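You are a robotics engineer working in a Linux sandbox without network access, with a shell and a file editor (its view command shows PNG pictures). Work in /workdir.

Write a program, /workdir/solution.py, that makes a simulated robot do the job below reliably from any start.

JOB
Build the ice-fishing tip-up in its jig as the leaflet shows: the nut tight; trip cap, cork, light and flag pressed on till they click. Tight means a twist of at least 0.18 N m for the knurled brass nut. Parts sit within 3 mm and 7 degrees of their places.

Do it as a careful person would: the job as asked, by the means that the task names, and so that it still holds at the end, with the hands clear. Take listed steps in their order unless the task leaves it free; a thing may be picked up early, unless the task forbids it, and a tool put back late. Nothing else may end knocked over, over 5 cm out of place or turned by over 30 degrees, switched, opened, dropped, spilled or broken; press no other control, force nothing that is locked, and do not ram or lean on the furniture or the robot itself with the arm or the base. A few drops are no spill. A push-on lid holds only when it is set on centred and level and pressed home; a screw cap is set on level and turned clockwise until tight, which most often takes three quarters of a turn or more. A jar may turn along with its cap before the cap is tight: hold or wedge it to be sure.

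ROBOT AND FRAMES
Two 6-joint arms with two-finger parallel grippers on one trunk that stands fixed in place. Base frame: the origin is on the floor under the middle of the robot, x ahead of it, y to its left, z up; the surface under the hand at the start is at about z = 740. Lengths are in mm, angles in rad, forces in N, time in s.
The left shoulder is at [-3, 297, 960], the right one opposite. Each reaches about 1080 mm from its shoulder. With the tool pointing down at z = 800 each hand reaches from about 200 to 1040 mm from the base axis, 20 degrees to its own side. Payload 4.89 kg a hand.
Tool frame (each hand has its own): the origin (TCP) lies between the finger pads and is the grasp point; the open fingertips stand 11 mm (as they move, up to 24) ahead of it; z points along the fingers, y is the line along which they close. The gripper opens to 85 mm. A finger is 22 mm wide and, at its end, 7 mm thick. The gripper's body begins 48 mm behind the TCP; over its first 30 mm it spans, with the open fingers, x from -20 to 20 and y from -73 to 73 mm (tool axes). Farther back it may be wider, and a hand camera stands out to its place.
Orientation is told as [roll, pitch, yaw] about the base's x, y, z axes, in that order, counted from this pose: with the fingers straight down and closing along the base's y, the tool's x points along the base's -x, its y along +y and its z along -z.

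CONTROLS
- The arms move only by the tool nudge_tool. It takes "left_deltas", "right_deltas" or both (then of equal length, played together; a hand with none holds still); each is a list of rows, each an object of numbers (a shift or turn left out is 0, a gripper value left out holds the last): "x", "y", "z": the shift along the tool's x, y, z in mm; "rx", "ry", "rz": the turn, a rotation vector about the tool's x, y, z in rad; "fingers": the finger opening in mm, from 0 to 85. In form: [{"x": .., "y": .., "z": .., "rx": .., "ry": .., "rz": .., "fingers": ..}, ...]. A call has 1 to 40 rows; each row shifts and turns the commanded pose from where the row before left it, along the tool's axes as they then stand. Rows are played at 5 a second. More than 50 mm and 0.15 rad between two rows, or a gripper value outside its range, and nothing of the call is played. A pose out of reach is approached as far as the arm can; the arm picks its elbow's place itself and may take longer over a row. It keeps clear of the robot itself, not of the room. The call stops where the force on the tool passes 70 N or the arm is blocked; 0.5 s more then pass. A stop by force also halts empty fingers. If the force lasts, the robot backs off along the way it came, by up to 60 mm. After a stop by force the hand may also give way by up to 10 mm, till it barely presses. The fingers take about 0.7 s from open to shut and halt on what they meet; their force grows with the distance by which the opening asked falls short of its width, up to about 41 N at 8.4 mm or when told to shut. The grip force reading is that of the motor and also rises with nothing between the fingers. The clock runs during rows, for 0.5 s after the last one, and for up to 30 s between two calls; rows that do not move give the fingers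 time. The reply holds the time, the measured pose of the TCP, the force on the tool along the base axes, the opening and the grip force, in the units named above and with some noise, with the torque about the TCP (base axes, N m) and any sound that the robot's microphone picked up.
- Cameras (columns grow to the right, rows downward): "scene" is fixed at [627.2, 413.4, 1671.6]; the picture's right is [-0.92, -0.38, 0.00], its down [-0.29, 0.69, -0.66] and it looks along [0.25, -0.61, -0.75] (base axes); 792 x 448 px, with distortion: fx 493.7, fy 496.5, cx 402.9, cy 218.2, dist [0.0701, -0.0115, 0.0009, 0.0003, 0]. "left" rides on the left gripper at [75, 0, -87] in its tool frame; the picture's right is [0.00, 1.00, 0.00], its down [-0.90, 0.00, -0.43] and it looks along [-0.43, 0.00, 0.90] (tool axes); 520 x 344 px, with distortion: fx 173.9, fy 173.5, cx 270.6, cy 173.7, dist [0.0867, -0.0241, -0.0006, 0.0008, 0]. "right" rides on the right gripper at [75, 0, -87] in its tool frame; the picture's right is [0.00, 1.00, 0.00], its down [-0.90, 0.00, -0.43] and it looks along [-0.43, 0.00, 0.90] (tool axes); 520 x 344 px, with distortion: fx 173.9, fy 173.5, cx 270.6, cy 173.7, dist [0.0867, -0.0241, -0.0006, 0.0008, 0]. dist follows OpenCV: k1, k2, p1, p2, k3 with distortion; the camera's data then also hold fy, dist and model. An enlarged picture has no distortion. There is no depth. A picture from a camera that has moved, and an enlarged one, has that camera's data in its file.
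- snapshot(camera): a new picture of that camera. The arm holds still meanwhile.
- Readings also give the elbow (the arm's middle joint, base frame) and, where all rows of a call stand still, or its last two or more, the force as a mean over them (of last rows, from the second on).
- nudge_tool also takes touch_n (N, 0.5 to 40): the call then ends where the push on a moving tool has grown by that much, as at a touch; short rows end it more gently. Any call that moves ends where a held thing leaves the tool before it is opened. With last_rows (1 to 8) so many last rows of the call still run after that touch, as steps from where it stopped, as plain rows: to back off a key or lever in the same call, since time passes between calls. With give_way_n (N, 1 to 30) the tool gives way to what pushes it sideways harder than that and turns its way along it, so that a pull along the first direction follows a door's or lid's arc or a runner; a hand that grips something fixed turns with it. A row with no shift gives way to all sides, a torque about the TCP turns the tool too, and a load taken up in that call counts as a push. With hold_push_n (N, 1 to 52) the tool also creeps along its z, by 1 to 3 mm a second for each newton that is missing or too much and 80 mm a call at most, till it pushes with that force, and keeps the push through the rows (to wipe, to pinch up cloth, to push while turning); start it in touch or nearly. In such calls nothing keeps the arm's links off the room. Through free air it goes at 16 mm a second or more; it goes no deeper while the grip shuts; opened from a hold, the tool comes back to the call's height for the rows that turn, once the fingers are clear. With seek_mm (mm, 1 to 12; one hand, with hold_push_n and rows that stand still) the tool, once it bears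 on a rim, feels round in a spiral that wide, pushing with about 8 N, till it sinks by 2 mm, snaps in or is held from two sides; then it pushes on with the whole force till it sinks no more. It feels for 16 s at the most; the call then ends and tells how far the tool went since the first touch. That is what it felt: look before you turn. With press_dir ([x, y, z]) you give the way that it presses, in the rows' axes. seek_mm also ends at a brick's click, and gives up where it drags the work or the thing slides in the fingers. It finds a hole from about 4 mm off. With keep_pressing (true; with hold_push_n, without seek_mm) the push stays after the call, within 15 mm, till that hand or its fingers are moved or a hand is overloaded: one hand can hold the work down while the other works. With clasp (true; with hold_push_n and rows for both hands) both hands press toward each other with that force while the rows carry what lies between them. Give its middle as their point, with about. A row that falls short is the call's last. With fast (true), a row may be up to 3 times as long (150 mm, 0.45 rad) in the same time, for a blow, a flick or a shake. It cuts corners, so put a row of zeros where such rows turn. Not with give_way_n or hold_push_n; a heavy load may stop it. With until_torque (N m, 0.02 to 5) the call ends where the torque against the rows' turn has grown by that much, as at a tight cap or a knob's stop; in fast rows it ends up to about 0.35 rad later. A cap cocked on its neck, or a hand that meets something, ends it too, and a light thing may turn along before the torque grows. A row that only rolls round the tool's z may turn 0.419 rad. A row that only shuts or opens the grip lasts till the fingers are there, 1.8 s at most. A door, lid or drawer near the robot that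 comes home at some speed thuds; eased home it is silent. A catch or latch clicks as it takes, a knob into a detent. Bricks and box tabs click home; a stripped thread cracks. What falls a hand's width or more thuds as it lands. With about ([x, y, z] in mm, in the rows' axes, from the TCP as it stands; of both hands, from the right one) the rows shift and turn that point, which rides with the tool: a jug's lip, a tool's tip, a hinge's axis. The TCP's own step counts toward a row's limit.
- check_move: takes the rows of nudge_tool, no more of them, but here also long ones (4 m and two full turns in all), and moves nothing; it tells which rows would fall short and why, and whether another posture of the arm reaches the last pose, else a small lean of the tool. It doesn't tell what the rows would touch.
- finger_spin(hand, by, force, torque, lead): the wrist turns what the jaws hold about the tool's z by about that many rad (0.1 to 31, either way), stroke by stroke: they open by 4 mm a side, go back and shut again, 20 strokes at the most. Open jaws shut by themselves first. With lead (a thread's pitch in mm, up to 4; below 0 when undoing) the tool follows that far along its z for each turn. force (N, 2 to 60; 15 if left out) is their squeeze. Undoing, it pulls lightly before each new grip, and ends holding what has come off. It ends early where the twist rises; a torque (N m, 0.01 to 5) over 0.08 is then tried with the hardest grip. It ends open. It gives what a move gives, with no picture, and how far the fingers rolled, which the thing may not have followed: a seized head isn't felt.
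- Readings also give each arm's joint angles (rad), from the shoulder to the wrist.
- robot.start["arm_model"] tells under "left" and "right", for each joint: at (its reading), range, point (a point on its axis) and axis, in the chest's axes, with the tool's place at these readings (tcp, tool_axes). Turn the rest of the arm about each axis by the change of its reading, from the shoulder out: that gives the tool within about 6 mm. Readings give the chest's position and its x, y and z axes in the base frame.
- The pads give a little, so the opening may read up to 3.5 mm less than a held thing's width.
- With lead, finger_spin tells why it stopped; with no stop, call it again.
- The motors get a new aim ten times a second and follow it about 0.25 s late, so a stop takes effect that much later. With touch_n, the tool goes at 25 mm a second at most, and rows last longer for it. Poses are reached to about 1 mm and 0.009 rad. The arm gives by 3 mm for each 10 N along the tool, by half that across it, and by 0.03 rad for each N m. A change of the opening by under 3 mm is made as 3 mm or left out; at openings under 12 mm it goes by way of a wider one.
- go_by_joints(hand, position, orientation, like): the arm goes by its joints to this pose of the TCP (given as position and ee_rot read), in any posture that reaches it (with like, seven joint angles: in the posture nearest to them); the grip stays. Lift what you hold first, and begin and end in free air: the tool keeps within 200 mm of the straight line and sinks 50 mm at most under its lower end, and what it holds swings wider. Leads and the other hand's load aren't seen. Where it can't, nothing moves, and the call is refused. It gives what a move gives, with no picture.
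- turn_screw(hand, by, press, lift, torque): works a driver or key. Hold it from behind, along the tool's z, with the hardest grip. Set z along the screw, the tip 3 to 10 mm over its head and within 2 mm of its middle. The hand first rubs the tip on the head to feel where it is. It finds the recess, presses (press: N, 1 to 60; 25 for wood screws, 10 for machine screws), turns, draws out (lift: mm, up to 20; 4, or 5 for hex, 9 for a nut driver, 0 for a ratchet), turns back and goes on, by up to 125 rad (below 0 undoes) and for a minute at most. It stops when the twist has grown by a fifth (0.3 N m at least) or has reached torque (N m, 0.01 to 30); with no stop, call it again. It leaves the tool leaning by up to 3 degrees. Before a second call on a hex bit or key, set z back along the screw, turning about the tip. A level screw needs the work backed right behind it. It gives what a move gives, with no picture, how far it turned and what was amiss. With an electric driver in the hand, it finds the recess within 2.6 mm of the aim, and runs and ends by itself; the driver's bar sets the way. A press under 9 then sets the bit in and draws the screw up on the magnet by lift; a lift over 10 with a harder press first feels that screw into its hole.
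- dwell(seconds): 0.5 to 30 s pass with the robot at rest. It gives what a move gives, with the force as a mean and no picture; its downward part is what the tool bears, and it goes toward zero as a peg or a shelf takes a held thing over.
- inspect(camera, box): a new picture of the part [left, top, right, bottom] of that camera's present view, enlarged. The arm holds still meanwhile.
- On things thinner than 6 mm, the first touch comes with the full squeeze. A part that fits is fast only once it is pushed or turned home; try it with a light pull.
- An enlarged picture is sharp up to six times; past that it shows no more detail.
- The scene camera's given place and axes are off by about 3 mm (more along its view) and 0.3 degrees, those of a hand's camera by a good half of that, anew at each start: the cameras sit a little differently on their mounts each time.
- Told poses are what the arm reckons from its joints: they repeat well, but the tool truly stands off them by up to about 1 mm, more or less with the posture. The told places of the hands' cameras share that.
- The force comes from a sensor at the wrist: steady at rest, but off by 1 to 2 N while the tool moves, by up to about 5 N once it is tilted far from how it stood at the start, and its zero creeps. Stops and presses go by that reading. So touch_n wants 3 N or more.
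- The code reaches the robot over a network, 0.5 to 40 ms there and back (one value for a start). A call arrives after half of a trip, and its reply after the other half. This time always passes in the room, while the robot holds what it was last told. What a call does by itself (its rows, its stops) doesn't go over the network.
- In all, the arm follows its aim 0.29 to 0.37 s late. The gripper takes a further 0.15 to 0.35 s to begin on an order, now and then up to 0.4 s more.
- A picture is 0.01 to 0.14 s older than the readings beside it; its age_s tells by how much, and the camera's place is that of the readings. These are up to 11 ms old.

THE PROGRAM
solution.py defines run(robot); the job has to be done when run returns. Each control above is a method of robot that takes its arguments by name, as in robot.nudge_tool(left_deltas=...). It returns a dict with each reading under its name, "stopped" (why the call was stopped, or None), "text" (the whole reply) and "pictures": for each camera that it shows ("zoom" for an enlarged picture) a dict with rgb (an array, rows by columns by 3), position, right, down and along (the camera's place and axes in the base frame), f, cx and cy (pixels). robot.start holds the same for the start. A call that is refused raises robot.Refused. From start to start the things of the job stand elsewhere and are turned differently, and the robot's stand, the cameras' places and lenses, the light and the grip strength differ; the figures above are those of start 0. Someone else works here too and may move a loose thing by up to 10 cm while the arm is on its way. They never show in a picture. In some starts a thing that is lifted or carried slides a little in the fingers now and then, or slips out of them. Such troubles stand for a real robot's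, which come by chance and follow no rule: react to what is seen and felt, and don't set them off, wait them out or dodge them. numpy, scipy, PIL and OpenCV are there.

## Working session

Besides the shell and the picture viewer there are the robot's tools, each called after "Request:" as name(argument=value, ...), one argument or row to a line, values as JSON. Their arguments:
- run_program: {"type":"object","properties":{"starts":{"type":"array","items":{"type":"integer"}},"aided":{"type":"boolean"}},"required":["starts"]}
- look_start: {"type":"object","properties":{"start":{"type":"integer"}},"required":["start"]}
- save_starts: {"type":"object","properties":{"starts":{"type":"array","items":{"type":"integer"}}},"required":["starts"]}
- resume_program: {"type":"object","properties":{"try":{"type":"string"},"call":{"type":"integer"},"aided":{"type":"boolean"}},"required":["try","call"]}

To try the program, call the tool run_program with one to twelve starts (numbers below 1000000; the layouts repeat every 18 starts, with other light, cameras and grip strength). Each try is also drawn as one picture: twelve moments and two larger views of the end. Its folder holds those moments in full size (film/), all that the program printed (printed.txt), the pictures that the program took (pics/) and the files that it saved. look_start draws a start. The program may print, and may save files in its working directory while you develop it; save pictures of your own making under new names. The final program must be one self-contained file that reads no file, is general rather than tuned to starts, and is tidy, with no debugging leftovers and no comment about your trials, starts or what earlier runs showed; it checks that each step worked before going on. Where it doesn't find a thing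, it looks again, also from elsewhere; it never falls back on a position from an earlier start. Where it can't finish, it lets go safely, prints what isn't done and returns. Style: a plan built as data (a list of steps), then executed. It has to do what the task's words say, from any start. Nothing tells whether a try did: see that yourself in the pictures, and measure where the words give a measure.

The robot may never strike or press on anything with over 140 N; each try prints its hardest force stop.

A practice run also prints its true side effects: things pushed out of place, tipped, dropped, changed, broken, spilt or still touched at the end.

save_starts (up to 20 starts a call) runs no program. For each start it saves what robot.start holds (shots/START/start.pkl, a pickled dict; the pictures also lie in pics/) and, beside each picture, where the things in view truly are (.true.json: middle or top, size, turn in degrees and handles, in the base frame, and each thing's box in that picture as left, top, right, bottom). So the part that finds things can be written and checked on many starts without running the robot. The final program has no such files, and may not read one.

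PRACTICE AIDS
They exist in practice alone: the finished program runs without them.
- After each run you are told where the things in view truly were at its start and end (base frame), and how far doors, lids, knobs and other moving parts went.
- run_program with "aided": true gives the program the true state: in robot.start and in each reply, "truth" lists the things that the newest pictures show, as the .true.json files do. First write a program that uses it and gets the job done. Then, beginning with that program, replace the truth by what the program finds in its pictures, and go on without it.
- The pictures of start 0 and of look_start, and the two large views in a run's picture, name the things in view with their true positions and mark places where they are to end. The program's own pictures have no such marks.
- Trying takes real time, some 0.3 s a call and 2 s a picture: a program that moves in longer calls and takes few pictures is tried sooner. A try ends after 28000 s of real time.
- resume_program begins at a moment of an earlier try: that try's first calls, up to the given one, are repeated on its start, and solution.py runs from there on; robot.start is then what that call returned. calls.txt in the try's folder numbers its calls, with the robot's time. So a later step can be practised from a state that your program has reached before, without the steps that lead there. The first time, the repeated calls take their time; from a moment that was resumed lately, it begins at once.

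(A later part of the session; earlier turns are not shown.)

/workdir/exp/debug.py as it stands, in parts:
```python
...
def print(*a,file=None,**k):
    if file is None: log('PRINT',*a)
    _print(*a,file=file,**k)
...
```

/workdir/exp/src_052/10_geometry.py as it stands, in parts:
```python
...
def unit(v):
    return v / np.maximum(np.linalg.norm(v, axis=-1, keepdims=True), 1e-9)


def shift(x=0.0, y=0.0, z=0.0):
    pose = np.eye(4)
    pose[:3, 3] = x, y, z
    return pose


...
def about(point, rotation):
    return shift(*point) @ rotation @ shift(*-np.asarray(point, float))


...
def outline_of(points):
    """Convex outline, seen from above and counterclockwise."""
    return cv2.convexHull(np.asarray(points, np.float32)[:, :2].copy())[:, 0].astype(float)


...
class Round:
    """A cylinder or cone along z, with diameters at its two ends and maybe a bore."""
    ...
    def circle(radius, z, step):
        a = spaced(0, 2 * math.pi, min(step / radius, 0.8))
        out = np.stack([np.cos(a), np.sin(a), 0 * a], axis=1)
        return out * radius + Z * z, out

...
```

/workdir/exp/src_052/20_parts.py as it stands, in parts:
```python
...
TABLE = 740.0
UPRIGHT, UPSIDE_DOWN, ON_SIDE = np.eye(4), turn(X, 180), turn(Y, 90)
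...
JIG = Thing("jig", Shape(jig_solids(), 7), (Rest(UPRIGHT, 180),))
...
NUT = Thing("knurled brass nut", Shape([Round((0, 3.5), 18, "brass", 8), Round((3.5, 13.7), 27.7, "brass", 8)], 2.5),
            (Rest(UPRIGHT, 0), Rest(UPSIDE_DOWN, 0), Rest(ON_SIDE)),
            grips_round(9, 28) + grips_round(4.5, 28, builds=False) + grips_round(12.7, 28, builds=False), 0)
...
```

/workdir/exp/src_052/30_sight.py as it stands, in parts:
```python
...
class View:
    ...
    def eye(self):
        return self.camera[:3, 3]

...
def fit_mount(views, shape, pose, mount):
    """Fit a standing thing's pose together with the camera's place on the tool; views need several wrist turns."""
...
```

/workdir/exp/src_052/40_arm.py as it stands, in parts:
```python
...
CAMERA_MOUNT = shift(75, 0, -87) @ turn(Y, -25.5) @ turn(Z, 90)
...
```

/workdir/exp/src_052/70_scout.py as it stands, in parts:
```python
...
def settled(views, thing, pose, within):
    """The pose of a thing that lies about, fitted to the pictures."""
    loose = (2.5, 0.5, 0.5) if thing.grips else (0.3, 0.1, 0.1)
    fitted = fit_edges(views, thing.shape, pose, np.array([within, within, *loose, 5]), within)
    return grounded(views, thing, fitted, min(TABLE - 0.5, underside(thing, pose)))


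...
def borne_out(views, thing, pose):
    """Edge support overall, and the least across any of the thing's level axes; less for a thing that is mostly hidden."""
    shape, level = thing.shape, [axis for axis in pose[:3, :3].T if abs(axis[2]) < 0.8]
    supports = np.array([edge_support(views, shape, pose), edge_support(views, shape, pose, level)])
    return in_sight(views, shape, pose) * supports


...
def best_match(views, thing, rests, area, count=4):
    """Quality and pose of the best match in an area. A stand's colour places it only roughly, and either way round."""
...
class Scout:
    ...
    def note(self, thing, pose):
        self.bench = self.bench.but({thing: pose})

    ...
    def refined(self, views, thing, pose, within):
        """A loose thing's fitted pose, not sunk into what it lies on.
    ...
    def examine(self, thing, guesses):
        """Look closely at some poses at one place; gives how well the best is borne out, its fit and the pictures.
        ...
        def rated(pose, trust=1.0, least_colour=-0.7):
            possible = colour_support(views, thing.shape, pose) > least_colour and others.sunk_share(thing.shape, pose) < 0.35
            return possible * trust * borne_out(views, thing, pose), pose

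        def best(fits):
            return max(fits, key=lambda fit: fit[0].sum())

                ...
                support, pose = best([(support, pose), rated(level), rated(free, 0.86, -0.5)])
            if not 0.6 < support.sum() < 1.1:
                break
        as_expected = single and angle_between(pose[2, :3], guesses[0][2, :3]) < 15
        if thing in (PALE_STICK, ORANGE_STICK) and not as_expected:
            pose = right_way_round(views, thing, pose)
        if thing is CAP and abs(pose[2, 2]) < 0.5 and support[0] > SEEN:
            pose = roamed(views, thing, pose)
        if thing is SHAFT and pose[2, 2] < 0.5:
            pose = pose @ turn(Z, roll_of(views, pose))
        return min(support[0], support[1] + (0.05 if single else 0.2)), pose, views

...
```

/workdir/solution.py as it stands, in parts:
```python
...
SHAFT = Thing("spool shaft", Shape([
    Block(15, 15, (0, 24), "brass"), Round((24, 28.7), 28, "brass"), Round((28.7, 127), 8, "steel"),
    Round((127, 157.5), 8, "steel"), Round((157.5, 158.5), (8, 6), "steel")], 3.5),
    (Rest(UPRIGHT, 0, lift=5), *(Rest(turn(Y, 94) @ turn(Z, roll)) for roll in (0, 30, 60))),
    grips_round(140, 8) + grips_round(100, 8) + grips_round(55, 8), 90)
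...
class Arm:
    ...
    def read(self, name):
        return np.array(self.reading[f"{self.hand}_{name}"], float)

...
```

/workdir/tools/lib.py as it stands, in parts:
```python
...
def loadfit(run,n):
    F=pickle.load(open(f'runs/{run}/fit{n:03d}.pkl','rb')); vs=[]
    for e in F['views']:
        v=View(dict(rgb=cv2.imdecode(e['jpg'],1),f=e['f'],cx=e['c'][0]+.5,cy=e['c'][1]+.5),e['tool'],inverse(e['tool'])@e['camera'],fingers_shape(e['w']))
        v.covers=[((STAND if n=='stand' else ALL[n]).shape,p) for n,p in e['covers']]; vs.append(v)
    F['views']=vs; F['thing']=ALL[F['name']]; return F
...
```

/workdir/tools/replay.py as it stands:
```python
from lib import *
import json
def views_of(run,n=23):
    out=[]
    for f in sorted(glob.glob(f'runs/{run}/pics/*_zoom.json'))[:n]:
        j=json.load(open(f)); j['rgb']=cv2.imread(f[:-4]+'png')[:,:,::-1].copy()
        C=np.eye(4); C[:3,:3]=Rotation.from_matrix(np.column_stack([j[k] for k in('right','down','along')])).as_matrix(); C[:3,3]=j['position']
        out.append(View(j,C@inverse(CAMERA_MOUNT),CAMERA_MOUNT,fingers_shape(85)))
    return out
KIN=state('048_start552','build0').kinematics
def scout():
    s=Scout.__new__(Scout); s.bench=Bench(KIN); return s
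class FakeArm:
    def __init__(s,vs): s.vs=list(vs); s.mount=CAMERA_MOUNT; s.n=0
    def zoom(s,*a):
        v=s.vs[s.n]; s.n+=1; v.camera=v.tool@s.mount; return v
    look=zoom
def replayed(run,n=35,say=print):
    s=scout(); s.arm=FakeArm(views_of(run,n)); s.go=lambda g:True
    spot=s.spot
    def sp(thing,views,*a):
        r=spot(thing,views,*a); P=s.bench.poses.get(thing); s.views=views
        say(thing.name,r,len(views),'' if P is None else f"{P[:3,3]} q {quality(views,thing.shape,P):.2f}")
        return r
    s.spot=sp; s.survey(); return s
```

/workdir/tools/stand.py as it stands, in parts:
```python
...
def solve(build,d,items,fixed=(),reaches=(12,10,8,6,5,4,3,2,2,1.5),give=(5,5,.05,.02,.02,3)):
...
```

```bash
cd /workdir && cmp solution.py exp/solution_052.py && echo same; cat runs/052_start636/printed.txt; grep -n "finger_spin" runs/052_start636/calls.txt; tail -5 runs/052_start636/calls.txt; ls runs/052_start636/pics/*.png | wc -l; awk '{t=$2; if (t-p>28) print; p=t}' runs/052_start636/calls.txt | head -40
```

```text
same
Setback: the part has slipped out on the way.
Setback: the part has slipped out on the way.
Setback: the part has slipped out on the way.
Giving up: the knurled brass nut can't be put in place.
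Not done: knurled brass nut, black trip cap, hook cork, green strike light, red signal flag.
420:420 1018.1 s finger_spin
424:424 1090.8 s finger_spin
428:428 1163.3 s finger_spin
431:431 1235.7 s finger_spin
434:434 1307.6 s finger_spin
446:446 1403.4 s finger_spin
450:450 1476.4 s finger_spin
453:453 1549.5 s finger_spin
457:457 1621.7 s finger_spin
461:461 1694.0 s finger_spin
497:497 1847.9 s finger_spin
501:501 1921.0 s finger_spin
506:506 1994.9 s finger_spin
511:511 2069.5 s finger_spin
515:515 2144.6 s finger_spin
526:526 2237.9 s finger_spin
531:531 2311.8 s finger_spin
535:535 2390.9 s finger_spin
540:540 2464.9 s finger_spin
544:544 2537.5 s finger_spin
556:556 2632.3 s finger_spin
560:560 2705.7 s finger_spin
563:563 2776.9 s finger_spin
567:567 2849.6 s finger_spin
570:570 2922.3 s finger_spin
581:581 3015.6 s finger_spin
583:583 3088.4 s finger_spin
587:587 3160.4 s finger_spin
592:592 3234.0 s finger_spin
595:595 3306.4 s finger_spin
608:608 3401.4 s finger_spin
611:611 3472.9 s finger_spin
615:615 3545.4 s finger_spin
619:619 3618.4 s finger_spin
622:622 3690.8 s finger_spin
633:633 3785.7 s finger_spin
637:637 3858.3 s finger_spin
642:642 3931.6 s finger_spin
647:647 4004.9 s finger_spin
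652:652 4079.7 s finger_spin
663:663 4172.3 s finger_spin
667:667 4245.2 s finger_spin
670:670 4317.6 s finger_spin
674:674 4390.9 s finger_spin
677:677 4462.5 s finger_spin
676 4396.7 s nudge_tool
677 4462.5 s finger_spin
678 4465.6 s nudge_tool
679 4470.9 s nudge_tool
680 4472.4 s nudge_tool
155
44 122.5 s nudge_tool
420 1018.1 s finger_spin
424 1090.8 s finger_spin
428 1163.3 s finger_spin
431 1235.7 s finger_spin
434 1307.6 s finger_spin
446 1403.4 s finger_spin
450 1476.4 s finger_spin
453 1549.5 s finger_spin
457 1621.7 s finger_spin
461 1694.0 s finger_spin
497 1847.9 s finger_spin
501 1921.0 s finger_spin
506 1994.9 s finger_spin
511 2069.5 s finger_spin
515 2144.6 s finger_spin
526 2237.9 s finger_spin
531 2311.8 s finger_spin
535 2390.9 s finger_spin
540 2464.9 s finger_spin
544 2537.5 s finger_spin
556 2632.3 s finger_spin
560 2705.7 s finger_spin
563 2776.9 s finger_spin
567 2849.6 s finger_spin
570 2922.3 s finger_spin
581 3015.6 s finger_spin
583 3088.4 s finger_spin
587 3160.4 s finger_spin
592 3234.0 s finger_spin
595 3306.4 s finger_spin
608 3401.4 s finger_spin
611 3472.9 s finger_spin
615 3545.4 s finger_spin
619 3618.4 s finger_spin
622 3690.8 s finger_spin
633 3785.7 s finger_spin
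637 3858.3 s finger_spin
642 3931.6 s finger_spin
647 4004.9 s finger_spin
```

View /workdir/runs/052_start636/film.png

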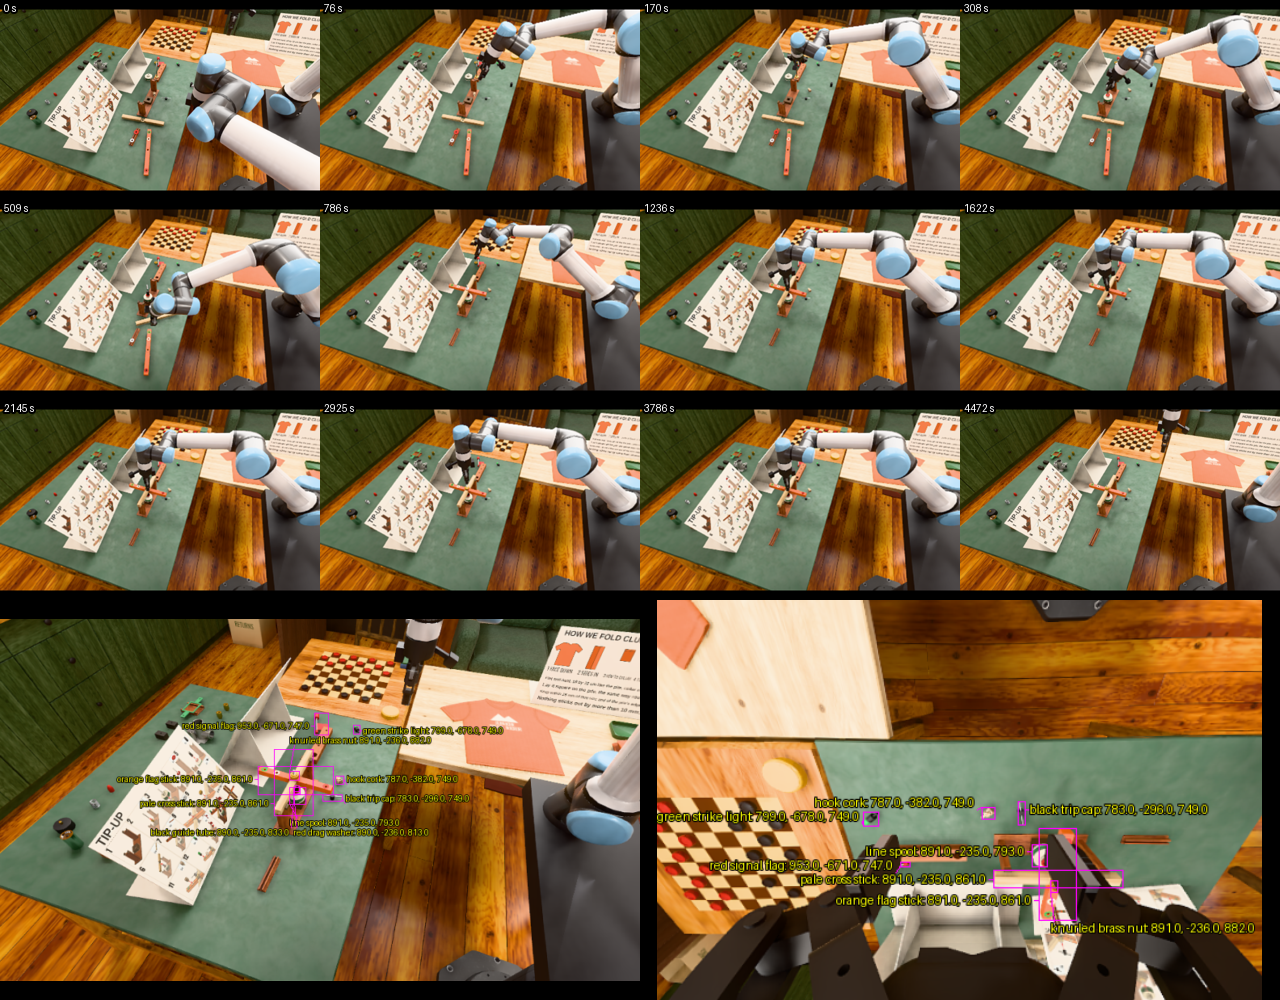

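```bash
cd /workdir && sed -n '385,446p' runs/052_start636/calls.txt | awk '{printf "%s:%s:%s  ",$1,$2,$4}'; echo; python3 - <<'E'
import glob,cv2,numpy as np
fs=sorted(glob.glob('runs/052_start636/pics/*_zoom.png'))
fs=fs[-36:]
ims=[]
for f in fs:
    im=cv2.resize(cv2.imread(f),(260,172)); cv2.putText(im,f.split('/')[-1][:-9],(4,20),0,.7,(0,255,255),2); ims.append(im)
cv2.imwrite('/tmp/m636.png',np.vstack([np.hstack(ims[i:i+6]) for i in range(0,36,6)]))
E
grep -h "finger_spin" runs/048_start55[0-2]/log.txt | cut -c1-520 | head -5
```

```text
385:877.6:nudge_tool  386:879.8:nudge_tool  387:881.9:nudge_tool  388:887.8:nudge_tool  389:889.7:nudge_tool  390:893.1:nudge_tool  391:894.4:nudge_tool  392:897.5:nudge_tool  393:899.0:nudge_tool  394:900.3:nudge_tool  395:900.4:inspect  396:903.3:nudge_tool  397:903.3:inspect  398:911.0:nudge_tool  399:911.0:inspect  400:913.1:nudge_tool  401:913.1:inspect  402:919.7:nudge_tool  403:923.2:nudge_tool  404:923.2:inspect  405:926.6:nudge_tool  406:927.5:nudge_tool  407:928.4:nudge_tool  408:929.2:nudge_tool  409:931.4:nudge_tool  410:931.4:inspect  411:933.5:nudge_tool  412:937.9:nudge_tool  413:937.9:inspect  414:940.6:nudge_tool  415:944.8:nudge_tool  416:948.9:nudge_tool  417:950.6:nudge_tool  418:951.5:nudge_tool  419:952.4:nudge_tool  420:1018.1:finger_spin  421:1023.0:nudge_tool  422:1023.9:nudge_tool  423:1024.8:nudge_tool  424:1090.8:finger_spin  425:1095.7:nudge_tool  426:1096.6:nudge_tool  427:1097.5:nudge_tool  428:1163.3:finger_spin  429:1168.2:nudge_tool  430:1169.1:nudge_tool  431:1235.7:finger_spin  432:1240.7:nudge_tool  433:1241.6:nudge_tool  434:1307.6:finger_spin  435:1310.7:nudge_tool  436:1312.8:nudge_tool  437:1315.8:nudge_tool  438:1315.9:inspect  439:1324.0:nudge_tool  440:1324.0:inspect  441:1325.9:nudge_tool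  442:1331.2:nudge_tool  443:1334.3:nudge_tool  444:1335.2:nudge_tool  445:1336.1:nudge_tool  446:1403.4:finger_spin  
  431 finger_spin n0 {'by': 20, 'force': 20, 'torque': 0.3, 'lead': 1.25} t=977 p=[889.4, -234.2, 905.5] F=[-0.2, 0.8, 0.8] w=41.6 fingers rolled: 18.5 strokes: 7
  436 finger_spin n0 {'by': 20, 'force': 20, 'torque': 0.3, 'lead': 1.25} t=1051 p=[890.1, -235.3, 901.4] F=[0.4, 0.0, 0.7] w=41.9 fingers rolled: 18.5 strokes: 7
  440 finger_spin n0 {'by': 20, 'force': 20, 'torque': 0.3, 'lead': 1.25} t=1085 p=[889.7, -235.1, 901.0] F=[-0.1, 0.3, 0.4] w=41.6 fingers rolled: 2.897 strokes: 4 stopped: the twist at the wrist rose to the torque asked for
```

View /tmp/m636.png

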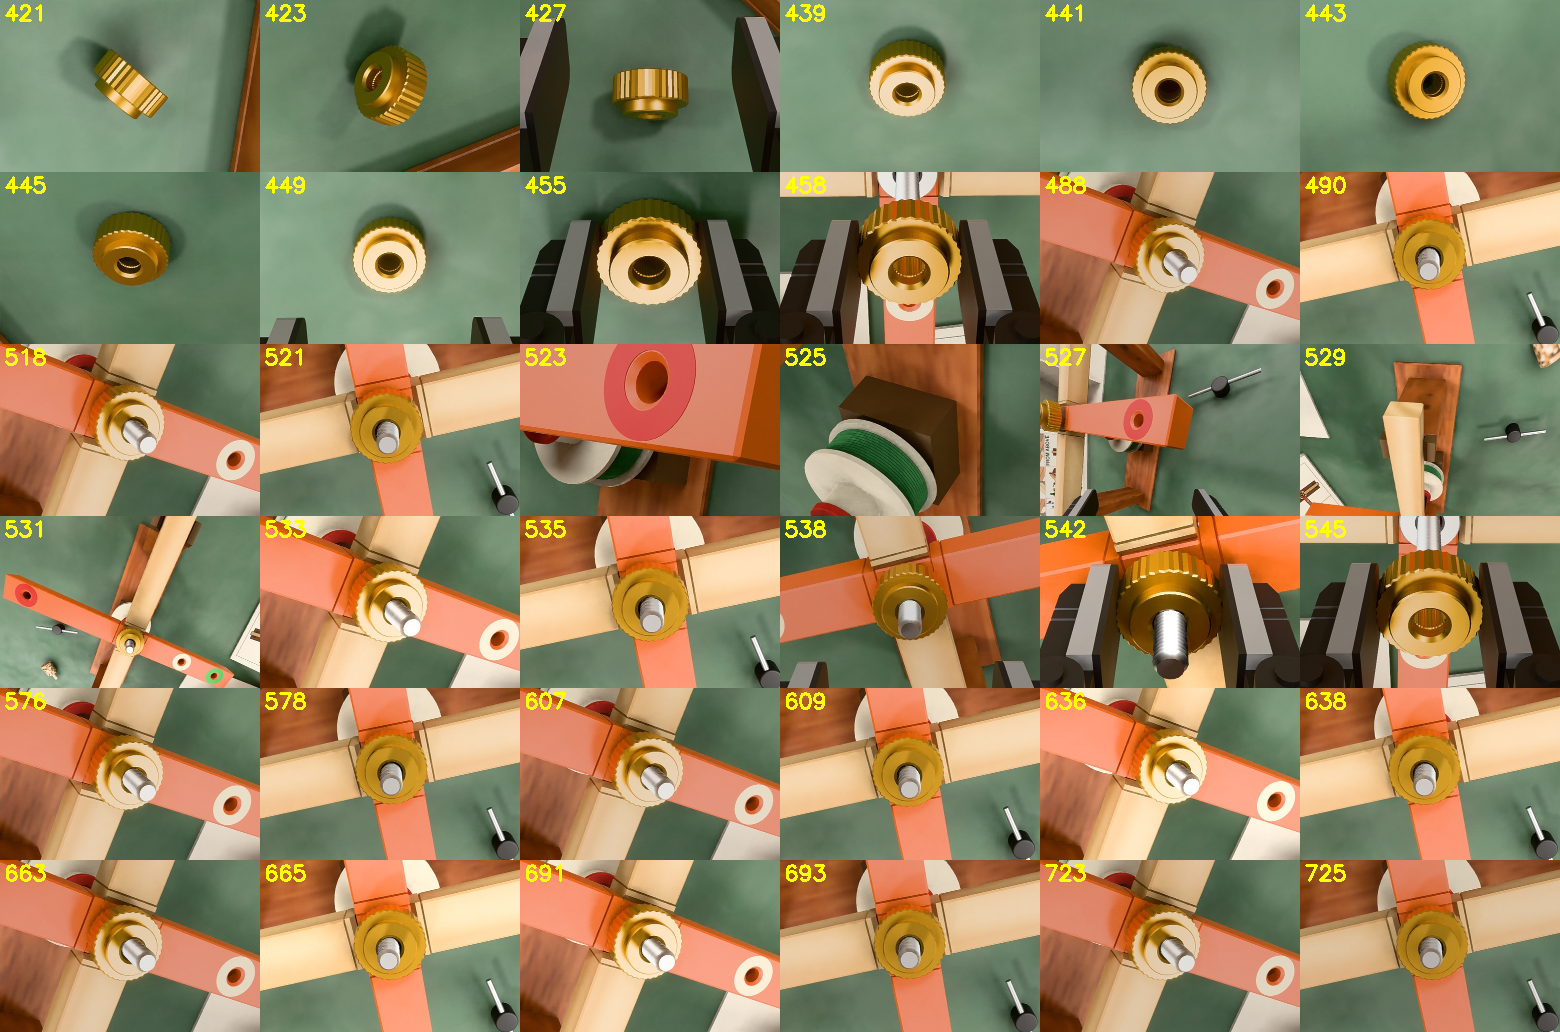

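```bash
cd /workdir && cat > /tmp/t5.py <<'E'
import sys; sys.path.insert(0,'/workdir/tools')
from replay import *
run='052_start636'
names=[f.split('/')[-1][:3] for f in sorted(glob.glob(f'runs/{run}/pics/*_zoom.json'))]
vs=views_of(run,200); V=dict(zip(names,vs))
jig,mount=fit_mount(vs[13:23],JIG.shape,shift(890.5,-235,740),CAMERA_MOUNT)
for v in vs: v.camera=v.tool@mount
FL=about(NUT.shape.middle,UPSIDE_DOWN)
def both(views,p):
    out=[]
    for q in (p,p@FL):
        f=settled(views,NUT,q,5); out.append((round(float(borne_out(views,NUT,f).sum()),2),np.round(f[2,2],1)))
    return out
def aim(views):
    A=np.zeros((3,3)); b=np.zeros(3)
    for v in views:
        d=unit(v.camera[:3,:3]@np.r_[(v.size/2-v.centre)/v.focal,1]); M=np.eye(3)-np.outer(d,d); A+=M; b+=M@v.eye
    return np.linalg.solve(A,b)
for keys,rests in ((('421','423'),NUT.rests[2:]),(('439','441'),NUT.rests[:2]),(('439','441','443','445'),NUT.rests[:2])):
    views=[V[k] for k in keys]; c=aim(views); area=outline_of(c*(1,1,0)+Round.circle(40,TABLE,20)[0])
    for r in rests:
        q,p=best_match(views,NUT,[r],area); print(keys,np.round(p[:3,3]),np.round(p[:3,2],1),round(q,2),both(views,p))
for r in sorted(glob.glob('runs/04[38]_*')):
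    for l in open(r+'/log.txt'):
        if l.startswith('FIT') and 'confirm nut' in l:
            F=loadfit(r[5:],int(l.split()[1]))
            if F['views'] and float(l.split('score ')[1][:4])>0.4: print(r[5:],l.split()[1],both(F['views'],F['out']))
E
timeout 100 python3 /tmp/t5.py
```

```text
('421', '423') [ 826. -532.  753.] [ 0.7  0.8 -0. ] 0.61 [(1.44, np.float64(-0.0)), (1.45, np.float64(0.0))]
('439', '441') [ 802. -520.  740.] [ 0. -0.  1.] 0.61 [(0.78, np.float64(1.0)), (1.15, np.float64(-1.0))]
('439', '441') [ 802. -520.  753.] [-0.  0. -1.] 0.83 [(1.16, np.float64(-1.0)), (0.8, np.float64(1.0))]
('439', '441', '443', '445') [ 801. -520.  740.] [ 0. -0.  1.] 0.46 [(0.79, np.float64(1.0)), (1.19, np.float64(-1.0))]
('439', '441', '443', '445') [ 802. -520.  753.] [-0.  0. -1.] 0.7 [(1.19, np.float64(-1.0)), (0.79, np.float64(1.0))]
043_start500 60 [(1.55, np.float64(1.0)), (1.15, np.float64(-1.0))]
043_start500 62 [(1.58, np.float64(1.0)), (0.95, np.float64(-1.0))]
043_start501 51 [(1.8, np.float64(1.0)), (1.13, np.float64(-1.0))]
043_start501 53 [(1.67, np.float64(1.0)), (0.98, np.float64(-1.0))]
043_start502 46 [(1.78, np.float64(1.0)), (1.09, np.float64(-1.0))]
043_start502 50 [(1.69, np.float64(1.0)), (1.11, np.float64(-1.0))]
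043_start502 52 [(1.74, np.float64(1.0)), (1.04, np.float64(-1.0))]
043_start503 50 [(1.76, np.float64(1.0)), (1.12, np.float64(-1.0))]
043_start503 52 [(1.42, np.float64(1.0)), (0.9, np.float64(-1.0))]
043_start505 43 [(1.81, np.float64(1.0)), (1.14, np.float64(-1.0))]
043_start506 52 [(1.84, np.float64(1.0)), (1.13, np.float64(-1.0))]
043_start507 48 [(1.37, np.float64(1.0)), (1.16, np.float64(-1.0))]
043_start508 42 [(1.81, np.float64(1.0)), (1.14, np.float64(-1.0))]
043_start508 44 [(1.45, np.float64(1.0)), (0.91, np.float64(-1.0))]
043_start509 36 [(1.73, np.float64(1.0)), (1.13, np.float64(-1.0))]
043_start509 40 [(1.53, np.float64(-0.0)), (1.47, np.float64(0.0))]
043_start509 42 [(1.64, np.float64(1.0)), (1.03, np.float64(-1.0))]
043_start510 48 [(1.88, np.float64(1.0)), (1.15, np.float64(-1.0))]
043_start510 50 [(1.74, np.float64(1.0)), (1.15, np.float64(-1.0))]
043_start511 38 [(1.68, np.float64(1.0)), (1.01, np.float64(-1.0))]
043_start511 40 [(1.59, np.float64(1.0)), (1.12, np.float64(-1.0))]
048_start541 53 [(1.79, np.float64(1.0)), (1.13, np.float64(-1.0))]
048_start542 45 [(1.73, np.float64(1.0)), (1.07, np.float64(-1.0))]
048_start543 39 [(1.82, np.float64(1.0)), (1.08, np.float64(-1.0))]
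048_start547 67 [(1.55, np.float64(1.0)), (0.96, np.float64(-1.0))]
048_start547 69 [(1.73, np.float64(1.0)), (1.13, np.float64(-1.0))]
048_start548 59 [(1.58, np.float64(1.0)), (1.01, np.float64(-1.0))]
048_start552 53 [(1.72, np.float64(1.0)), (1.03, np.float64(-1.0))]
048_start552 58 [(1.35, np.float64(-1.0)), (1.09, np.float64(1.0))]
048_start552 60 [(1.6, np.float64(0.0)), (1.21, np.float64(-0.0))]
048_start552 62 [(1.54, np.float64(1.0)), (0.9, np.float64(-1.0))]
048_start553 57 [(1.5, np.float64(1.0)), (0.93, np.float64(-1.0))]
048_start554 74 [(1.61, np.float64(1.0)), (1.03, np.float64(-1.0))]
048_start554 76 [(1.46, np.float64(1.0)), (0.87, np.float64(-1.0))]
048_start555 47 [(1.8, np.float64(1.0)), (1.17, np.float64(-1.0))]
048_start555 49 [(1.63, np.float64(1.0)), (1.01, np.float64(-1.0))]
048_start555 51 [(1.5, np.float64(1.0)), (0.98, np.float64(-1.0))]
048_start556 51 [(1.93, np.float64(1.0)), (1.17, np.float64(-1.0))]
048_start557 61 [(1.88, np.float64(1.0)), (1.1, np.float64(-1.0))]
048_start557 63 [(1.61, np.float64(1.0)), (0.99, np.float64(-1.0))]
048_start558 44 [(1.85, np.float64(1.0)), (1.16, np.float64(-1.0))]
048_start558 46 [(1.54, np.float64(1.0)), (0.91, np.float64(-1.0))]
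```

```bash
cd /workdir && python3 - <<'E'
f='src/70_scout.py'; s=open(f).read()
a='''        if thing is SHAFT and pose[2, 2] < 0.5:
'''
b='''        if thing is NUT:
            other_way_up = self.refined(views, thing, pose @ about(thing.shape.middle, UPSIDE_DOWN), 5)
            support, pose = best([(support, pose), rated(other_way_up, 0.9)])
'''
assert s.count(a)==1; open(f,'w').write(s.replace(a,b+a))
E
cat > /tmp/t6.py <<'E'
import sys; sys.path.insert(0,'/workdir/tools')
from replay import *
run='052_start636'
names=[f.split('/')[-1][:3] for f in sorted(glob.glob(f'runs/{run}/pics/*_zoom.json'))]
vs=views_of(run,200); V=dict(zip(names,vs))
jig,mount=fit_mount(vs[13:23],JIG.shape,shift(890.5,-235,740),CAMERA_MOUNT)
for v in vs: v.camera=v.tool@mount
def ex(views,guess):
    s=scout(); s.note(JIG,jig); s.looks=lambda *a:iter(views); sc,p,_=s.examine(NUT,[guess]); return round(float(sc),2),round(float(p[2,2]),1)
print('636 (truly collar up):',ex([V[k] for k in('439','441','443','445')],shift(802,-520,740)))
for r,n in (('043_start507',48),('043_start503',52),('048_start552',58),('048_start556',51)):
    F=loadfit(r,n); print(r,round(F['out'][2,2],1),'->',ex(F['views'],F['out']))
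E
timeout 60 python3 /tmp/t6.py && bash tools/build.sh && diff exp/solution_052.py solution.py; cp solution.py exp/solution_053.py
```

```text
636 (truly collar up): (0.54, -1.0)
043_start507 1.0 -> (0.68, 1.0)
043_start503 1.0 -> (0.72, 1.0)
048_start552 -1.0 -> (0.69, -1.0)
048_start556 1.0 -> (0.98, 1.0)
1809a1810,1812
>         if thing is NUT:
>             other_way_up = self.refined(views, thing, pose @ about(thing.shape.middle, UPSIDE_DOWN), 5)
>             support, pose = best([(support, pose), rated(other_way_up, 0.9)])
```

Request:
run_program(
  starts=[647,648,649,650],
)

```text
start 647: the program ran to its end; ended at 1125 s after 453 calls; force stops 0; side effects: none; picture: runs/053_start647/film.png
truly, at the start (base frame, mm): spool shaft middle [910.0, -510.0, 824.0], turned -90.0 degrees; line spool middle [960.0, -757.0, 758.0], turned 70.0 degrees; red drag washer middle [870.0, -40.0, 756.0], turned -90.0 degrees; black guide tube middle [808.0, -693.0, 758.0], turned -148.0 degrees; pale cross stick middle [751.0, -155.0, 750.0], turned 107.0 degrees; orange flag stick middle [649.0, -145.0, 750.0], turned 97.0 degrees; steel top washer middle [870.0, 11.0, 756.0], turned -93.0 degrees; knurled brass nut middle [972.0, -573.0, 747.0], turned 73.0 degrees; black trip cap middle [827.0, -506.0, 749.0], turned -102.0 degrees; red signal flag middle [723.0, -618.0, 746.0], turned 33.0 degrees; green strike light middle [799.0, -593.0, 749.0], turned -19.0 degrees; hook cork middle [800.0, -306.0, 749.0], turned 40.0 degrees
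truly, at the end (base frame, mm): spool shaft middle [890.0, -285.0, 825.0], turned -93.0 degrees; line spool middle [890.0, -285.0, 793.0], turned 97.0 degrees; red drag washer middle [890.0, -285.0, 813.0], turned -93.0 degrees; black guide tube middle [889.0, -285.0, 833.0], turned -123.0 degrees; pale cross stick middle [890.0, -285.0, 861.0], turned -90.0 degrees; orange flag stick middle [890.0, -285.0, 861.0], turned 180.0 degrees; steel top washer middle [890.0, -285.0, 873.0], turned 180.0 degrees; knurled brass nut middle [890.0, -285.0, 882.0], turned 29.0 degrees; black trip cap middle [890.0, -285.0, 904.0], turned 0.0 degrees; red signal flag middle [765.0, -285.0, 921.0], turned -179.0 degrees; green strike light middle [995.0, -285.0, 882.0], turned 176.0 degrees; hook cork middle [952.0, -285.0, 875.0], turned 33.0 degrees
Setback: the pale cross stick has turned in the fingers.
The tip-up is built.

start 648: the program ran to its end; ended at 1003 s after 396 calls; force stops 0; side effects: none; picture: runs/053_start648/film.png
truly, at the start (base frame, mm): spool shaft middle [910.0, -460.0, 824.0], turned -90.0 degrees; line spool middle [983.0, -267.0, 758.0], turned -64.0 degrees; red drag washer middle [870.0, 10.0, 756.0], turned -90.0 degrees; black guide tube middle [778.0, -403.0, 758.0], turned -75.0 degrees; pale cross stick middle [664.0, -103.0, 750.0], turned 100.0 degrees; orange flag stick middle [798.0, -26.0, 750.0], turned 76.0 degrees; steel top washer middle [870.0, 65.0, 756.0], turned -90.0 degrees; knurled brass nut middle [976.0, -386.0, 747.0], turned -80.0 degrees; black trip cap middle [956.0, -677.0, 749.0], turned 109.0 degrees; red signal flag middle [886.0, -724.0, 746.0], turned -23.0 degrees; green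 strike light middle [672.0, -324.0, 749.0], turned -155.0 degrees; hook cork middle [755.0, -338.0, 749.0], turned 11.0 degrees
truly, at the end (base frame, mm): spool shaft middle [890.0, -235.0, 825.0], turned -92.0 degrees; line spool middle [891.0, -235.0, 793.0], turned -142.0 degrees; red drag washer middle [890.0, -235.0, 813.0], turned -158.0 degrees; black guide tube middle [890.0, -235.0, 833.0], turned -48.0 degrees; pale cross stick middle [890.0, -235.0, 861.0], turned -90.0 degrees; orange flag stick middle [890.0, -235.0, 861.0], turned -180.0 degrees; steel top washer middle [890.0, -235.0, 873.0], turned -180.0 degrees; knurled brass nut middle [890.0, -235.0, 882.0], turned -141.0 degrees; black trip cap middle [890.0, -235.0, 904.0], turned -180.0 degrees; red signal flag middle [765.0, -237.0, 921.0], turned -176.0 degrees; green strike light middle [995.0, -235.0, 881.0], turned -177.0 degrees; hook cork middle [952.0, -235.0, 875.0], turned -92.0 degrees
The tip-up is built.

start 649: the program ran to its end; ended at 1010 s after 410 calls; force stops 0; side effects: none; picture: runs/053_start649/film.png
truly, at the start (base frame, mm): spool shaft middle [910.0, -460.0, 824.0], turned -90.0 degrees; line spool middle [975.0, -147.0, 758.0], turned -72.0 degrees; red drag washer middle [870.0, 10.0, 756.0], turned -90.0 degrees; black guide tube middle [833.0, -438.0, 758.0], turned -7.0 degrees; pale cross stick middle [700.0, 35.0, 750.0], turned 70.0 degrees; orange flag stick middle [782.0, 69.0, 750.0], turned 90.0 degrees; steel top washer middle [870.0, 65.0, 756.0], turned -90.0 degrees; knurled brass nut middle [742.0, -513.0, 747.0], turned 40.0 degrees; black trip cap middle [650.0, -625.0, 749.0], turned 95.0 degrees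; red signal flag middle [704.0, -613.0, 750.0], turned -78.0 degrees; green strike light middle [866.0, -306.0, 754.0], turned -5.0 degrees; hook cork middle [977.0, -369.0, 749.0], turned 153.0 degrees
truly, at the end (base frame, mm): spool shaft middle [890.0, -235.0, 825.0], turned -93.0 degrees; line spool middle [891.0, -235.0, 793.0], turned -150.0 degrees; red drag washer middle [891.0, -235.0, 813.0], turned 174.0 degrees; black guide tube middle [890.0, -236.0, 833.0], turned -9.0 degrees; pale cross stick middle [890.0, -235.0, 861.0], turned 90.0 degrees; orange flag stick middle [890.0, -235.0, 861.0], turned -180.0 degrees; steel top washer middle [890.0, -235.0, 873.0], turned 174.0 degrees; knurled brass nut middle [890.0, -235.0, 882.0], turned 25.0 degrees; black trip cap middle [890.0, -235.0, 904.0], turned -179.0 degrees; red signal flag middle [765.0, -236.0, 921.0], turned -180.0 degrees; green strike light middle [995.0, -234.0, 881.0], turned 155.0 degrees; hook cork middle [952.0, -235.0, 875.0], turned -75.0 degrees
The tip-up is built.

start 650: the program ran to its end; ended at 1034 s after 407 calls; force stops 0; side effects: none; picture: runs/053_start650/film.png
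truly, at the start (base frame, mm): spool shaft middle [910.0, -460.0, 824.0], turned -90.0 degrees; line spool middle [667.0, -564.0, 758.0], turned 9.0 degrees; red drag washer middle [870.0, 10.0, 756.0], turned -90.0 degrees; black guide tube middle [783.0, -583.0, 758.0], turned 165.0 degrees; pale cross stick middle [961.0, -50.0, 750.0], turned -84.0 degrees; orange flag stick middle [772.0, 4.0, 750.0], turned 89.0 degrees; steel top washer middle [870.0, 65.0, 756.0], turned -90.0 degrees; knurled brass nut middle [772.0, -318.0, 747.0], turned -90.0 degrees; black trip cap middle [950.0, -400.0, 749.0], turned 161.0 degrees; red signal flag middle [774.0, -419.0, 746.0], turned -116.0 degrees; green strike light middle [745.0, -544.0, 749.0], turned -179.0 degrees; hook cork middle [958.0, -283.0, 749.0], turned 24.0 degrees
truly, at the end (base frame, mm): spool shaft middle [890.0, -235.0, 825.0], turned -92.0 degrees; line spool middle [890.0, -234.0, 793.0], turned 156.0 degrees; red drag washer middle [890.0, -235.0, 813.0], turned -92.0 degrees; black guide tube middle [890.0, -235.0, 833.0], turned -168.0 degrees; pale cross stick middle [890.0, -235.0, 861.0], turned -90.0 degrees; orange flag stick middle [890.0, -235.0, 861.0], turned -180.0 degrees; steel top washer middle [890.0, -235.0, 873.0], turned 180.0 degrees; knurled brass nut middle [890.0, -235.0, 882.0], turned -116.0 degrees; black trip cap middle [890.0, -235.0, 904.0], turned 179.0 degrees; red signal flag middle [765.0, -235.0, 921.0], turned -180.0 degrees; green strike light middle [995.0, -235.0, 881.0], turned 150.0 degrees; hook cork middle [952.0, -235.0, 875.0], turned -116.0 degrees
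The tip-up is built.
```

```bash
cd /workdir && cmp solution.py exp/solution_053.py && echo same
```

```text
same
```

Request:
run_program(
  starts=[651,652,653,654,655,656],
)

```text
start 651: the program ran to its end; ended at 1151 s after 484 calls; force stops 0; side effects: none; picture: runs/054_start651/film.png
truly, at the start (base frame, mm): spool shaft middle [910.0, -460.0, 824.0], turned -90.0 degrees; line spool middle [706.0, -604.0, 758.0], turned 113.0 degrees; red drag washer middle [870.0, 10.0, 756.0], turned -90.0 degrees; black guide tube middle [728.0, -181.0, 758.0], turned -142.0 degrees; pale cross stick middle [683.0, 133.0, 750.0], turned 66.0 degrees; orange flag stick middle [783.0, 23.0, 750.0], turned -93.0 degrees; steel top washer middle [869.0, 56.0, 756.0], turned -90.0 degrees; knurled brass nut middle [845.0, -442.0, 747.0], turned -146.0 degrees; black trip cap middle [795.0, -246.0, 749.0], turned -175.0 degrees; red signal flag middle [980.0, -663.0, 746.0], turned -21.0 degrees; green strike light middle [866.0, -626.0, 749.0], turned 66.0 degrees; hook cork middle [643.0, -307.0, 749.0], turned 168.0 degrees
truly, at the end (base frame, mm): spool shaft middle [890.0, -235.0, 825.0], turned -93.0 degrees; line spool middle [889.0, -235.0, 793.0], turned -99.0 degrees; red drag washer middle [890.0, -235.0, 813.0], turned -156.0 degrees; black guide tube middle [890.0, -235.0, 833.0], turned -146.0 degrees; pale cross stick middle [890.0, -235.0, 861.0], turned 90.0 degrees; orange flag stick middle [890.0, -235.0, 861.0], turned 180.0 degrees; steel top washer middle [890.0, -235.0, 873.0], turned -166.0 degrees; knurled brass nut middle [890.0, -235.0, 882.0], turned 52.0 degrees; black trip cap middle [890.0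, -235.0, 904.0], turned -179.0 degrees; red signal flag middle [765.0, -235.0, 921.0], turned -179.0 degrees; green strike light middle [995.0, -235.0, 882.0], turned 153.0 degrees; hook cork middle [952.0, -235.0, 875.0], turned 160.0 degrees
Setback: the knurled brass nut has slipped out.
The tip-up is built.

start 652: the program ran to its end; ended at 1089 s after 450 calls; force stops 0; side effects: none; picture: runs/054_start652/film.png
truly, at the start (base frame, mm): spool shaft middle [910.0, -510.0, 824.0], turned -90.0 degrees; line spool middle [779.0, -445.0, 758.0], turned -78.0 degrees; red drag washer middle [870.0, -40.0, 756.0], turned -90.0 degrees; black guide tube middle [808.0, -542.0, 758.0], turned -161.0 degrees; pale cross stick middle [662.0, -73.0, 750.0], turned -100.0 degrees; orange flag stick middle [814.0, -3.0, 750.0], turned -92.0 degrees; steel top washer middle [870.0, 15.0, 756.0], turned -90.0 degrees; knurled brass nut middle [984.0, -400.0, 747.0], turned -24.0 degrees; black trip cap middle [652.0, -591.0, 749.0], turned 53.0 degrees; red signal flag middle [735.0, -612.0, 746.0], turned 67.0 degrees; green strike light middle [790.0, -343.0, 749.0], turned 93.0 degrees; hook cork middle [725.0, -297.0, 749.0], turned 32.0 degrees
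truly, at the end (base frame, mm): spool shaft middle [889.0, -285.0, 825.0], turned -93.0 degrees; line spool middle [890.0, -284.0, 793.0], turned 38.0 degrees; red drag washer middle [889.0, -284.0, 813.0], turned -157.0 degrees; black guide tube middle [889.0, -285.0, 833.0], turned -164.0 degrees; pale cross stick middle [890.0, -285.0, 861.0], turned -90.0 degrees; orange flag stick middle [890.0, -285.0, 861.0], turned -180.0 degrees; steel top washer middle [890.0, -285.0, 873.0], turned 166.0 degrees; knurled brass nut middle [889.0, -285.0, 882.0], turned -106.0 degrees; black trip cap middle [889.0, -285.0, 904.0], turned -180.0 degrees; red signal flag middle [765.0, -286.0, 920.0], turned -179.0 degrees; green strike light middle [995.0, -285.0, 882.0], turned -114.0 degrees; hook cork middle [952.0, -285.0, 876.0], turned -165.0 degrees
Setback: the green strike light has moved.
The tip-up is built.

start 653: the program ran to its end; ended at 1042 s after 407 calls; force stops 0; side effects: none; picture: runs/054_start653/film.png
truly, at the start (base frame, mm): spool shaft middle [910.0, -460.0, 824.0], turned -90.0 degrees; line spool middle [780.0, -513.0, 758.0], turned 164.0 degrees; red drag washer middle [870.0, 10.0, 756.0], turned -90.0 degrees; black guide tube middle [849.0, -637.0, 758.0], turned -11.0 degrees; pale cross stick middle [735.0, 94.0, 750.0], turned 107.0 degrees; orange flag stick middle [1009.0, -127.0, 750.0], turned -108.0 degrees; steel top washer middle [870.0, 65.0, 756.0], turned -90.0 degrees; knurled brass nut middle [986.0, -568.0, 747.0], turned -88.0 degrees; black trip cap middle [708.0, -596.0, 749.0], turned -133.0 degrees; red signal flag middle [805.0, -663.0, 746.0], turned 2.0 degrees; green strike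 light middle [802.0, -606.0, 749.0], turned 29.0 degrees; hook cork middle [703.0, -377.0, 749.0], turned -140.0 degrees
truly, at the end (base frame, mm): spool shaft middle [890.0, -235.0, 825.0], turned -92.0 degrees; line spool middle [890.0, -235.0, 793.0], turned -48.0 degrees; red drag washer middle [890.0, -235.0, 813.0], turned -152.0 degrees; black guide tube middle [890.0, -235.0, 833.0], turned 15.0 degrees; pale cross stick middle [890.0, -235.0, 861.0], turned -90.0 degrees; orange flag stick middle [890.0, -235.0, 861.0], turned -180.0 degrees; steel top washer middle [890.0, -235.0, 873.0], turned -178.0 degrees; knurled brass nut middle [890.0, -235.0, 882.0], turned -95.0 degrees; black trip cap middle [890.0, -235.0, 904.0], turned 180.0 degrees; red signal flag middle [765.0, -235.0, 921.0], turned 180.0 degrees; green strike light middle [995.0, -234.0, 882.0], turned 154.0 degrees; hook cork middle [952.0, -235.0, 875.0], turned -102.0 degrees
The tip-up is built.

start 654: the program ran to its end; ended at 1045 s after 418 calls; force stops 0; side effects: none; picture: runs/054_start654/film.png
truly, at the start (base frame, mm): spool shaft middle [910.0, -460.0, 824.0], turned -90.0 degrees; line spool middle [977.0, -455.0, 758.0], turned 70.0 degrees; red drag washer middle [870.0, 10.0, 756.0], turned -90.0 degrees; black guide tube middle [644.0, -475.0, 758.0], turned -150.0 degrees; pale cross stick middle [868.0, -81.0, 750.0], turned -174.0 degrees; orange flag stick middle [765.0, 88.0, 750.0], turned 108.0 degrees; steel top washer middle [870.0, 65.0, 756.0], turned -90.0 degrees; knurled brass nut middle [984.0, -641.0, 747.0], turned 33.0 degrees; black trip cap middle [783.0, -296.0, 749.0], turned -167.0 degrees; red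 signal flag middle [953.0, -671.0, 746.0], turned -160.0 degrees; green strike light middle [799.0, -678.0, 749.0], turned -50.0 degrees; hook cork middle [872.0, -299.0, 754.0], turned -178.0 degrees
truly, at the end (base frame, mm): spool shaft middle [890.0, -235.0, 825.0], turned -93.0 degrees; line spool middle [890.0, -235.0, 793.0], turned 97.0 degrees; red drag washer middle [890.0, -235.0, 813.0], turned -154.0 degrees; black guide tube middle [890.0, -235.0, 833.0], turned -123.0 degrees; pale cross stick middle [890.0, -235.0, 861.0], turned -90.0 degrees; orange flag stick middle [890.0, -235.0, 861.0], turned -180.0 degrees; steel top washer middle [890.0, -235.0, 873.0], turned 180.0 degrees; knurled brass nut middle [889.0, -235.0, 882.0], turned -64.0 degrees; black trip cap middle [889.0, -235.0, 904.0], turned -180.0 degrees; red signal flag middle [765.0, -235.0, 920.0], turned -179.0 degrees; green strike light middle [995.0, -235.0, 882.0], turned -154.0 degrees; hook cork middle [952.0, -235.0, 875.0], turned -157.0 degrees
The tip-up is built.

start 655: the program ran to its end; ended at 1223 s after 493 calls; force stops 0; side effects: none; picture: runs/054_start655/film.png
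truly, at the start (base frame, mm): spool shaft middle [969.0, -318.0, 824.0], turned -45.0 degrees; line spool middle [879.0, -131.0, 758.0], turned -12.0 degrees; red drag washer middle [608.0, -14.0, 756.0], turned -45.0 degrees; black guide tube middle [611.0, -325.0, 758.0], turned -37.0 degrees; pale cross stick middle [440.0, -21.0, 750.0], turned -51.0 degrees; orange flag stick middle [679.0, -160.0, 750.0], turned -81.0 degrees; steel top washer middle [579.0, 14.0, 756.0], turned -43.0 degrees; knurled brass nut middle [1009.0, -456.0, 747.0], turned 48.0 degrees; black trip cap middle [946.0, -263.0, 749.0], turned 13.0 degrees; red signal flag middle [896.0, -502.0, 746.0], turned 112.0 degrees; green strike light middle [1078.0, -483.0, 749.0], turned -107.0 degrees; hook cork middle [856.0, -357.0, 749.0], turned -166.0 degrees; tip-up leaflet middle [756.0, 158.0, 873.0], turned -47.0 degrees
truly, at the end (base frame, mm): line spool middle [796.0, -173.0, 793.0], turned 45.0 degrees; red drag washer middle [796.0, -173.0, 813.0], turned 12.0 degrees; black guide tube middle [796.0, -173.0, 833.0], turned -26.0 degrees; pale cross stick middle [795.0, -173.0, 861.0], turned -45.0 degrees; orange flag stick middle [795.0, -173.0, 861.0], turned -135.0 degrees; steel top washer middle [795.0, -173.0, 873.0], turned 18.0 degrees; knurled brass nut middle [796.0, -173.0, 882.0], turned 15.0 degrees; black trip cap middle [796.0, -173.0, 904.0], turned 45.0 degrees; red signal flag middle [707.0, -261.0, 921.0], turned -134.0 degrees; green strike light middle [870.0, -99.0, 881.0], turned 126.0 degrees; hook cork middle [839.0, -130.0, 875.0], turned 156.0 degrees
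Setback: the pale cross stick wasn't grasped.
The tip-up is built.

start 656: the program ran to its end; ended at 1003 s after 412 calls; force stops 0; side effects: none; picture: runs/054_start656/film.png
truly, at the start (base frame, mm): spool shaft middle [910.0, -460.0, 824.0], turned -90.0 degrees; line spool middle [789.0, -154.0, 758.0], turned 142.0 degrees; red drag washer middle [870.0, 10.0, 756.0], turned -90.0 degrees; black guide tube middle [693.0, -399.0, 758.0], turned -24.0 degrees; pale cross stick middle [692.0, 13.0, 750.0], turned -99.0 degrees; orange flag stick middle [803.0, 77.0, 750.0], turned 98.0 degrees; steel top washer middle [870.0, 65.0, 756.0], turned -90.0 degrees; knurled brass nut middle [846.0, -651.0, 747.0], turned -170.0 degrees; black trip cap middle [975.0, -248.0, 749.0], turned -170.0 degrees; red signal flag middle [938.0, -687.0, 746.0], turned 131.0 degrees; green strike light middle [643.0, -538.0, 749.0], turned -65.0 degrees; hook cork middle [698.0, -305.0, 749.0], turned -155.0 degrees
truly, at the end (base frame, mm): spool shaft middle [890.0, -235.0, 825.0], turned -93.0 degrees; line spool middle [890.0, -235.0, 793.0], turned 140.0 degrees; red drag washer middle [890.0, -235.0, 813.0], turned -157.0 degrees; black guide tube middle [890.0, -235.0, 833.0], turned 3.0 degrees; pale cross stick middle [890.0, -235.0, 861.0], turned 90.0 degrees; orange flag stick middle [890.0, -235.0, 861.0], turned -180.0 degrees; steel top washer middle [890.0, -235.0, 873.0], turned 180.0 degrees; knurled brass nut middle [890.0, -235.0, 882.0], turned 170.0 degrees; black trip cap middle [890.0, -235.0, 904.0], turned -180.0 degrees; red signal flag middle [766.0, -235.0, 921.0], turned -179.0 degrees; green strike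 light middle [995.0, -235.0, 881.0], turned 171.0 degrees; hook cork middle [952.0, -235.0, 875.0], turned -164.0 degrees
The tip-up is built.
```

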